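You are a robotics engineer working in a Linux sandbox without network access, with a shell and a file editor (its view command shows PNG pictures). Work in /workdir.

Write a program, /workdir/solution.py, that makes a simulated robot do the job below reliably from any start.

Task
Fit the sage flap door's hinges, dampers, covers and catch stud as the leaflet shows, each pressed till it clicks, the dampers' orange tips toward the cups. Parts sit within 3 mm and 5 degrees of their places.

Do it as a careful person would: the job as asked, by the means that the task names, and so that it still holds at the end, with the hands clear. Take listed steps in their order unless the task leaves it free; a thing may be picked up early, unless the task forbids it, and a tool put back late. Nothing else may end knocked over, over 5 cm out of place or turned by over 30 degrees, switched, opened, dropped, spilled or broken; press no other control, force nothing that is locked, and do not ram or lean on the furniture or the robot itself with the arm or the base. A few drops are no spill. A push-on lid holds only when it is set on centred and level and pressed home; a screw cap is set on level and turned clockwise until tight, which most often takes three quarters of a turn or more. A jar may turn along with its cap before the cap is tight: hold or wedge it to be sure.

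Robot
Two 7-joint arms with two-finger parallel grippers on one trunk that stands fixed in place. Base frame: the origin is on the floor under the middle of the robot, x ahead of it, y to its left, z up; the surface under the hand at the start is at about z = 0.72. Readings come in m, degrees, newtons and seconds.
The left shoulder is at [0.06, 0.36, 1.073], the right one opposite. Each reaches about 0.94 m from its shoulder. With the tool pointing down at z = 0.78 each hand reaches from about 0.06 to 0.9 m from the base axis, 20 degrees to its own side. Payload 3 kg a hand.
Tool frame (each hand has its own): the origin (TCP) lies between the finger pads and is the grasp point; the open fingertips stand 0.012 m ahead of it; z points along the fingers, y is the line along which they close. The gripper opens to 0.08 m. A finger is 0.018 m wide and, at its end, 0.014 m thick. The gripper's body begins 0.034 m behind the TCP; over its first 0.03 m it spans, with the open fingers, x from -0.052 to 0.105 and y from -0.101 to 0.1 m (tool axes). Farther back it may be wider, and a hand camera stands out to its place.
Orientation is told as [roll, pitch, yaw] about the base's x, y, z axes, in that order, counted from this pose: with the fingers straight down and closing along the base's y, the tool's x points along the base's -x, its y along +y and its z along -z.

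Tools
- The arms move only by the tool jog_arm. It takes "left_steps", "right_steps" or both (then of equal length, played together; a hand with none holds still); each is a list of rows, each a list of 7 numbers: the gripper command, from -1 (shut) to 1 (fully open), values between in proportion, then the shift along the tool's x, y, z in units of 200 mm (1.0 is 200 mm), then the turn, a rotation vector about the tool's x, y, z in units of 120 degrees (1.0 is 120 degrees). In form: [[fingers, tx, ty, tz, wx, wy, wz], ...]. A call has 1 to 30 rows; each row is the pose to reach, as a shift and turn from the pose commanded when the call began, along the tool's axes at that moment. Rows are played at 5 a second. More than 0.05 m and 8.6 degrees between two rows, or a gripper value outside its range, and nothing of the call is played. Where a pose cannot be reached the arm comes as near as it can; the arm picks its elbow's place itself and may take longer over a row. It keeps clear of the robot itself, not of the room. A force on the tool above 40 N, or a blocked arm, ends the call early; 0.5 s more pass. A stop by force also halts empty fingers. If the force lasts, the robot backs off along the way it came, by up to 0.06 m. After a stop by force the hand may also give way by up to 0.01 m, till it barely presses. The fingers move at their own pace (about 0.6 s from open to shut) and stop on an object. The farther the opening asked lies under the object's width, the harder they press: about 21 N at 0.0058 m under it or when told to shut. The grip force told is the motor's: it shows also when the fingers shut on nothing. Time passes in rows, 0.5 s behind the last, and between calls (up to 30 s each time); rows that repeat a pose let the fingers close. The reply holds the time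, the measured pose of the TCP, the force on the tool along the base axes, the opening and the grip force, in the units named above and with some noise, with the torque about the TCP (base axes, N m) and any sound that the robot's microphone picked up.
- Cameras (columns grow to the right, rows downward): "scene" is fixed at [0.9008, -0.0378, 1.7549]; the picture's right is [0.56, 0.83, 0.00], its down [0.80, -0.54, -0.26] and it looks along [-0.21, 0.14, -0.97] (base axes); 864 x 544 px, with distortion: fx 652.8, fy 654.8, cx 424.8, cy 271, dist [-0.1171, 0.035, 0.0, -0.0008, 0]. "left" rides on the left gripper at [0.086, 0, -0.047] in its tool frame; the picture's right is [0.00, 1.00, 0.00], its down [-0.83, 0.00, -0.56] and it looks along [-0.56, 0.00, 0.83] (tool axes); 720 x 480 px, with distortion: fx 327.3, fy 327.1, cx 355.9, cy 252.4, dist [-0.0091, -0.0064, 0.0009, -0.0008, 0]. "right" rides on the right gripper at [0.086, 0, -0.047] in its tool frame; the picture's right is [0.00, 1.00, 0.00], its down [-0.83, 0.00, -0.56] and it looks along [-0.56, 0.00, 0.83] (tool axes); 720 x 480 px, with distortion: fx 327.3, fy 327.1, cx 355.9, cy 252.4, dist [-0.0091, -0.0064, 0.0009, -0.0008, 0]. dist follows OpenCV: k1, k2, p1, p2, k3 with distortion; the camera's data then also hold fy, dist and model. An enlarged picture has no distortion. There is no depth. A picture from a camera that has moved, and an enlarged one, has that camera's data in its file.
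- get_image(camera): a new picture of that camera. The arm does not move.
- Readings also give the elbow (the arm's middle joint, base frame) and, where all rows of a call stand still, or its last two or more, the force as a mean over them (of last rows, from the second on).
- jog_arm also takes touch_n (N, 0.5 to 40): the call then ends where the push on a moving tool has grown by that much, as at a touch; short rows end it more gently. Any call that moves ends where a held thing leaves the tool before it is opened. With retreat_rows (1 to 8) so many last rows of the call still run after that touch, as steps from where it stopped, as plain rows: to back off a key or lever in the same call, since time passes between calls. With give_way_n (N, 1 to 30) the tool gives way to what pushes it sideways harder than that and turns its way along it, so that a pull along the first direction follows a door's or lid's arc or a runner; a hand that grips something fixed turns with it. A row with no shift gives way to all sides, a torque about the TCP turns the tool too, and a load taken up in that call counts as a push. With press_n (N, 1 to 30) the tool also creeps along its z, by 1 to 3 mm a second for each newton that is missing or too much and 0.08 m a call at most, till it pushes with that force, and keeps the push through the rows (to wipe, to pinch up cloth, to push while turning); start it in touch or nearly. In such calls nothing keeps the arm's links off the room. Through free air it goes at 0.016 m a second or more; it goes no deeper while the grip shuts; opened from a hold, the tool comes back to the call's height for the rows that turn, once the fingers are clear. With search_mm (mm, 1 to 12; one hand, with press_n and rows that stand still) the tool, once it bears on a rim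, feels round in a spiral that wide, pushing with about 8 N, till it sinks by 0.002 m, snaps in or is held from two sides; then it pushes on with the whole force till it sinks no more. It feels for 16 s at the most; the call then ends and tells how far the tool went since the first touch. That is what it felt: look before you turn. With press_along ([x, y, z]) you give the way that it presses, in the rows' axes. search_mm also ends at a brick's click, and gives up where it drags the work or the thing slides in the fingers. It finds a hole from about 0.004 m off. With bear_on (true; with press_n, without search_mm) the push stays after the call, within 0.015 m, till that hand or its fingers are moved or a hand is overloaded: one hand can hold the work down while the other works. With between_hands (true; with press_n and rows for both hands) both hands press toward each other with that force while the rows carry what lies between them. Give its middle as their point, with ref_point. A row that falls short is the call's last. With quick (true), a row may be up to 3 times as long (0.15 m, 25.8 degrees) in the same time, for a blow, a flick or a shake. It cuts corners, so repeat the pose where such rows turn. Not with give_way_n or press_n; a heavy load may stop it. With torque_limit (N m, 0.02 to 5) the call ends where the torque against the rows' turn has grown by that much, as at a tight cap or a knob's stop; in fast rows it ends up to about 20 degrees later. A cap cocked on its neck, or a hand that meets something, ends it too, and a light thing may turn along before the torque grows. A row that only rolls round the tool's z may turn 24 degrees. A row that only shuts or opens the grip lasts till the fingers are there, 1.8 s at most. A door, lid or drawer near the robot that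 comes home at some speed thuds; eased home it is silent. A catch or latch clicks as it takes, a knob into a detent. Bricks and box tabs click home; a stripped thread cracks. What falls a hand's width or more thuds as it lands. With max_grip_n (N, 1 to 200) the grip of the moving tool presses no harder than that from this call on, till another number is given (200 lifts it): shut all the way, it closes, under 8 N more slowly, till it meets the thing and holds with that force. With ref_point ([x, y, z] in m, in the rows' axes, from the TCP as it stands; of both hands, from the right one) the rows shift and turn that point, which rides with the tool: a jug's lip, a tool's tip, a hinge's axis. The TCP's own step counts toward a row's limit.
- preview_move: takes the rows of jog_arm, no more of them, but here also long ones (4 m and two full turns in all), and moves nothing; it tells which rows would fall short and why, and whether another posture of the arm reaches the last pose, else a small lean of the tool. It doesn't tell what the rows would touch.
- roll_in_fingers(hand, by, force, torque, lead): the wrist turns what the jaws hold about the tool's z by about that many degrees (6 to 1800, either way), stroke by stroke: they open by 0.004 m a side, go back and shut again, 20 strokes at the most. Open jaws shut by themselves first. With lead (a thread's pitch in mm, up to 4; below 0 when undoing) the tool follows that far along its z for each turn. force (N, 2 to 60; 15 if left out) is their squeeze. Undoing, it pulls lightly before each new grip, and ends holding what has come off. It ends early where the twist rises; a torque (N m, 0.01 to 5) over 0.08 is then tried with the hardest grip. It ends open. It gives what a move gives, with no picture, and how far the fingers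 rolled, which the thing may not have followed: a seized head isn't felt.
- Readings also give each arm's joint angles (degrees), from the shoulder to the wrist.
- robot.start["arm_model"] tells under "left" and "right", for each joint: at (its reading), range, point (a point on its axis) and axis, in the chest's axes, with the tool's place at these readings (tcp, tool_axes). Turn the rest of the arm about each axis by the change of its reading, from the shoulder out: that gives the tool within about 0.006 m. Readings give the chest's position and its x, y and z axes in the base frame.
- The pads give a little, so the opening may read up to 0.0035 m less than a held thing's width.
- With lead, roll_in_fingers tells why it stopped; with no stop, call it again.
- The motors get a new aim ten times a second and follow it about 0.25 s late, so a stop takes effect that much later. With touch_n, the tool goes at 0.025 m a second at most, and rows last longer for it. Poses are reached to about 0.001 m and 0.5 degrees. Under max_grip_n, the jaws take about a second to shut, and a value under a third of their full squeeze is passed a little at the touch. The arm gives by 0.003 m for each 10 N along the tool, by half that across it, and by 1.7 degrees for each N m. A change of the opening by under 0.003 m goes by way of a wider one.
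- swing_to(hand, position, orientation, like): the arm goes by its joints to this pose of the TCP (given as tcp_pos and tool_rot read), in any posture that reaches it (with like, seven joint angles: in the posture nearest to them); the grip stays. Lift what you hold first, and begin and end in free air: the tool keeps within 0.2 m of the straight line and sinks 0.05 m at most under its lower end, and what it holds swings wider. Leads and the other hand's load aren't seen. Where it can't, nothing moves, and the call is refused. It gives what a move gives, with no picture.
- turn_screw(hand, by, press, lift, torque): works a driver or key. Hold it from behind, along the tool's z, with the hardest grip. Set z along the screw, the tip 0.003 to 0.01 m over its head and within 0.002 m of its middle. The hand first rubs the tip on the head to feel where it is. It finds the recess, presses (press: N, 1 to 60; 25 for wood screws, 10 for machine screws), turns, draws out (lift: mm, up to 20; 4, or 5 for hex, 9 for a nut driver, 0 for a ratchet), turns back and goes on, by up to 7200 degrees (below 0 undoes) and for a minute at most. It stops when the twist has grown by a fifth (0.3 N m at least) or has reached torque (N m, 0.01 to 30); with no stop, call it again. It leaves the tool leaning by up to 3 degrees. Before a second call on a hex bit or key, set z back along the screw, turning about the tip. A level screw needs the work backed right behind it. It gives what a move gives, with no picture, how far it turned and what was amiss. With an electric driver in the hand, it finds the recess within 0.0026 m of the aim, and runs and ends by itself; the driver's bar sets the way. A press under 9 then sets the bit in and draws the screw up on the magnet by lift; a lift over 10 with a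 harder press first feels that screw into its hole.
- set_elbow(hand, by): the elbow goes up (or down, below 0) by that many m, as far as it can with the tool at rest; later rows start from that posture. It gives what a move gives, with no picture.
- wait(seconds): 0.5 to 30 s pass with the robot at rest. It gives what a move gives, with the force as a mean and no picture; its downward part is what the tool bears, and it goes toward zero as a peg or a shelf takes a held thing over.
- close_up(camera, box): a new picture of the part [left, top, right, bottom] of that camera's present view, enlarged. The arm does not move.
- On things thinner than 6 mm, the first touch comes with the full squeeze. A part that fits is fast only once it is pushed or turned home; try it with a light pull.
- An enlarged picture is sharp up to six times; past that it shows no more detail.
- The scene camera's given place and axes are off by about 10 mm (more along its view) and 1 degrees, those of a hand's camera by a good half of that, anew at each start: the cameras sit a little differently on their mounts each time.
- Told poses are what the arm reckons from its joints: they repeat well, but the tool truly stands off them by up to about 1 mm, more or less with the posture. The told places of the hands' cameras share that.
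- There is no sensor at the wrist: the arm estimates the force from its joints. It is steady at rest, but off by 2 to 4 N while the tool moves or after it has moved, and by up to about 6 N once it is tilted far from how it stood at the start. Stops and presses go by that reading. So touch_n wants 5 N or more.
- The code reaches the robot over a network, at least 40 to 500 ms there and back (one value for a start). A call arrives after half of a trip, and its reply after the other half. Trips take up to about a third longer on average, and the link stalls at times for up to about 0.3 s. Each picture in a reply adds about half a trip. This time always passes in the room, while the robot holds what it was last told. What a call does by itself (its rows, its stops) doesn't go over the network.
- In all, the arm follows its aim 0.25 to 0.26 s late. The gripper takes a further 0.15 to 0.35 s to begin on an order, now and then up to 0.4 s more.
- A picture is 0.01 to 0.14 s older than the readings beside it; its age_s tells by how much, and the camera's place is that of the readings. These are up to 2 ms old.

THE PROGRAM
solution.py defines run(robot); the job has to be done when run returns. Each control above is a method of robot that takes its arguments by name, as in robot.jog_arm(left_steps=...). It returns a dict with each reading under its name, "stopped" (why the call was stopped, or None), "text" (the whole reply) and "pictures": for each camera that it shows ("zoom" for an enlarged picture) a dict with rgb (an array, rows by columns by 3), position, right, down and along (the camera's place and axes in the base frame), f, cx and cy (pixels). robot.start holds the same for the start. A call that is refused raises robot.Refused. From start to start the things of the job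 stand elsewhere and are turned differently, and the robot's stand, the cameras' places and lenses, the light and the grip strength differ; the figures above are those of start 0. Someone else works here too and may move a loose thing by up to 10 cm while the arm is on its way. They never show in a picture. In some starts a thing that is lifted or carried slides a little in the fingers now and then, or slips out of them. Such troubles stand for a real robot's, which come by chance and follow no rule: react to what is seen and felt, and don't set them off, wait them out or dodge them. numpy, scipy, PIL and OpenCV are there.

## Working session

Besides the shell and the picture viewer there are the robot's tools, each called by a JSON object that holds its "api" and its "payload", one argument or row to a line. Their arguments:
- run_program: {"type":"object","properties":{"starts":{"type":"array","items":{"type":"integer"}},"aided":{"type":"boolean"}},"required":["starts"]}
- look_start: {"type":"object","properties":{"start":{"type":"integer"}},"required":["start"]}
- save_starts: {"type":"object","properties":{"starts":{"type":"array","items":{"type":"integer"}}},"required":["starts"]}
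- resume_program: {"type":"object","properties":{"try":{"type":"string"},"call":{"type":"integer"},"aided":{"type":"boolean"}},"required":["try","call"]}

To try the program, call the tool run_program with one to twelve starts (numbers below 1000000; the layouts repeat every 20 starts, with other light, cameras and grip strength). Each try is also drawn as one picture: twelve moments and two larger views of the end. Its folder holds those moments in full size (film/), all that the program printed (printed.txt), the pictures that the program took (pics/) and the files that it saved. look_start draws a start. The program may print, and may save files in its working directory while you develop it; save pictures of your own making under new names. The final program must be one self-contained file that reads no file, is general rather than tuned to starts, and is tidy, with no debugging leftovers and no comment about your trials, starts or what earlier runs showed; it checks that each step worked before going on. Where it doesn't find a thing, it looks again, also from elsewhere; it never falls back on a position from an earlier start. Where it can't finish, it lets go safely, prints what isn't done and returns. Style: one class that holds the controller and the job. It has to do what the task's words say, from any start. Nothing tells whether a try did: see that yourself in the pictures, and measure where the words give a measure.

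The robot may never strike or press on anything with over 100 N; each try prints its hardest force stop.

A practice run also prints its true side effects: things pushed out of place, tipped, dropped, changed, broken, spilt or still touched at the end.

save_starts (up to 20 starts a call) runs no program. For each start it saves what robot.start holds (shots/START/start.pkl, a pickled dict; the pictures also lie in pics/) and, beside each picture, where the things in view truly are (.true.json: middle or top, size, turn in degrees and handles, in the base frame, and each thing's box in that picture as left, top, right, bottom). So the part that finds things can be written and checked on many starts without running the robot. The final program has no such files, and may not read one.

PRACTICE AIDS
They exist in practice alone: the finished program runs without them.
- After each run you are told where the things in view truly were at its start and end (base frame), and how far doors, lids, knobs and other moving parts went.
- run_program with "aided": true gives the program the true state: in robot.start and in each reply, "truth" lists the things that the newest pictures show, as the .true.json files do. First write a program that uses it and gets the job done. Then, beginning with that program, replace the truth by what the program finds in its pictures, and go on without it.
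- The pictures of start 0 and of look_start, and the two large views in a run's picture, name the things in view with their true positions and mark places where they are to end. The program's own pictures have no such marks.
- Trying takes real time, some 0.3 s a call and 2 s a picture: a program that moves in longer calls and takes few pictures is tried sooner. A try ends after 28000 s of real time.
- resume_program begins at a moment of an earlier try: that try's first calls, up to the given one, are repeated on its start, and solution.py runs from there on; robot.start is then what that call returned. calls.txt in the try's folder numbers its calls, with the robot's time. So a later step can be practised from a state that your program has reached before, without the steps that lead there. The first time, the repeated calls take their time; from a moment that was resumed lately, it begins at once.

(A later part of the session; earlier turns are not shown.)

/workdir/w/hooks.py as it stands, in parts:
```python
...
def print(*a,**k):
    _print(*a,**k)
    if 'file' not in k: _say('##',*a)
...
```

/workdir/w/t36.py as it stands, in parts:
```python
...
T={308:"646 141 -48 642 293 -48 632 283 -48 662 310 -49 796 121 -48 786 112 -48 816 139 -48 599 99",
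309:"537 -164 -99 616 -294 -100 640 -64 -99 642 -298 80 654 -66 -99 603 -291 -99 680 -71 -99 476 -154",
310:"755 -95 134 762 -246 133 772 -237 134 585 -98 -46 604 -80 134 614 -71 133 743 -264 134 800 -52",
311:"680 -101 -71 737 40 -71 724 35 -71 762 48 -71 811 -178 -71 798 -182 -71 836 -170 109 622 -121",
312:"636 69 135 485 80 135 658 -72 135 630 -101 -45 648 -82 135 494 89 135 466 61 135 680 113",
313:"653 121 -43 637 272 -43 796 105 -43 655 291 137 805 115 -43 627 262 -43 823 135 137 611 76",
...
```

```bash
cd /workdir; python3 - <<'E'
s=open('w/t36.py').read()
more='''
T.update({302:"673 -58 -65 811 -121 -65 703 82 -65 835 -110 -65 715 88 -66 799 -127 -65 739 99 115 617 -84",
321:"510 -116 -91 610 -2 -91 594 -231 -90 636 -2 -91 608 -231 -90 596 -1 -91 634 -232 89 448 -115",
323:"634 -20 -37 602 129 -37 777 -21 -37 618 149 -37 785 -10 -37 594 118 -37 801 11 143 596 -69",
324:"621 20 -42 772 16 -42 763 6 -42 620 190 -42 602 170 -42 593 160 -42 790 36 -42 579 -26",
326:"667 -65 146 516 -82 146 524 -71 146 501 -104 145 706 -212 146 714 -201 146 692 -234 -34 702 -14",
342:"673 -57 -65 811 -119 -65 702 83 -65 835 -108 -65 714 89 -65 799 -125 -65 738 100 115 616 -83",
345:"710 -92 -75 835 -177 -75 822 -180 -75 801 52 -75 775 45 -75 762 41 -75 861 -170 106 650 -108",
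347:"666 29 -73 727 168 -73 781 -56 -73 752 176 107 795 -51 -73 714 164 -73 820 -44 -73 607 11",
348:"646 140 -48 643 292 -48 787 112 -48 816 139 -47 797 122 -48 633 283 -48 662 310 -48 600 99",
351:"681 -101 -71 736 40 -70 723 36 -70 837 -167 -70 813 -176 -70 800 -181 -70 761 49 109 622 -122",
358:"650 9 -72 709 150 -72 696 145 -72 734 158 108 781 -69 -72 768 -73 -71 806 -61 -71 592 -10",
369:"536 -163 -100 615 -293 -99 640 -64 -100 641 -298 81 653 -67 -100 601 -291 -99 679 -71 -99 475 -153"})
print(len(T))
'''
exec(s.replace("\nP={k",more+"P={k"))
E
cmp solution.py runs/055_start369/solution.py && echo "final file = tried file"; for k in slipped "met something" "isn't where"; do echo "$k: $(cat runs/05[2-5]_*/printed.txt | grep -c "$k") in $(grep -l "$k" runs/05[2-5]_*/printed.txt | wc -l)"; done; grep -l "All parts are fitted" runs/05[2-5]_*/printed.txt | wc -l
```

```text
28
h [115.   99.3] worst mm 1.3 worst deg 1.0
d [114.9  85.6] worst mm 1.3 worst deg 1.0
c [115.  125.5] worst mm 1.4 worst deg 1.0
s [ -0.1 -61.9] worst mm 1.1 worst deg 0
final file = tried file
slipped: 7 in 5
met something: 3 in 3
isn't where: 7 in 6
28
```

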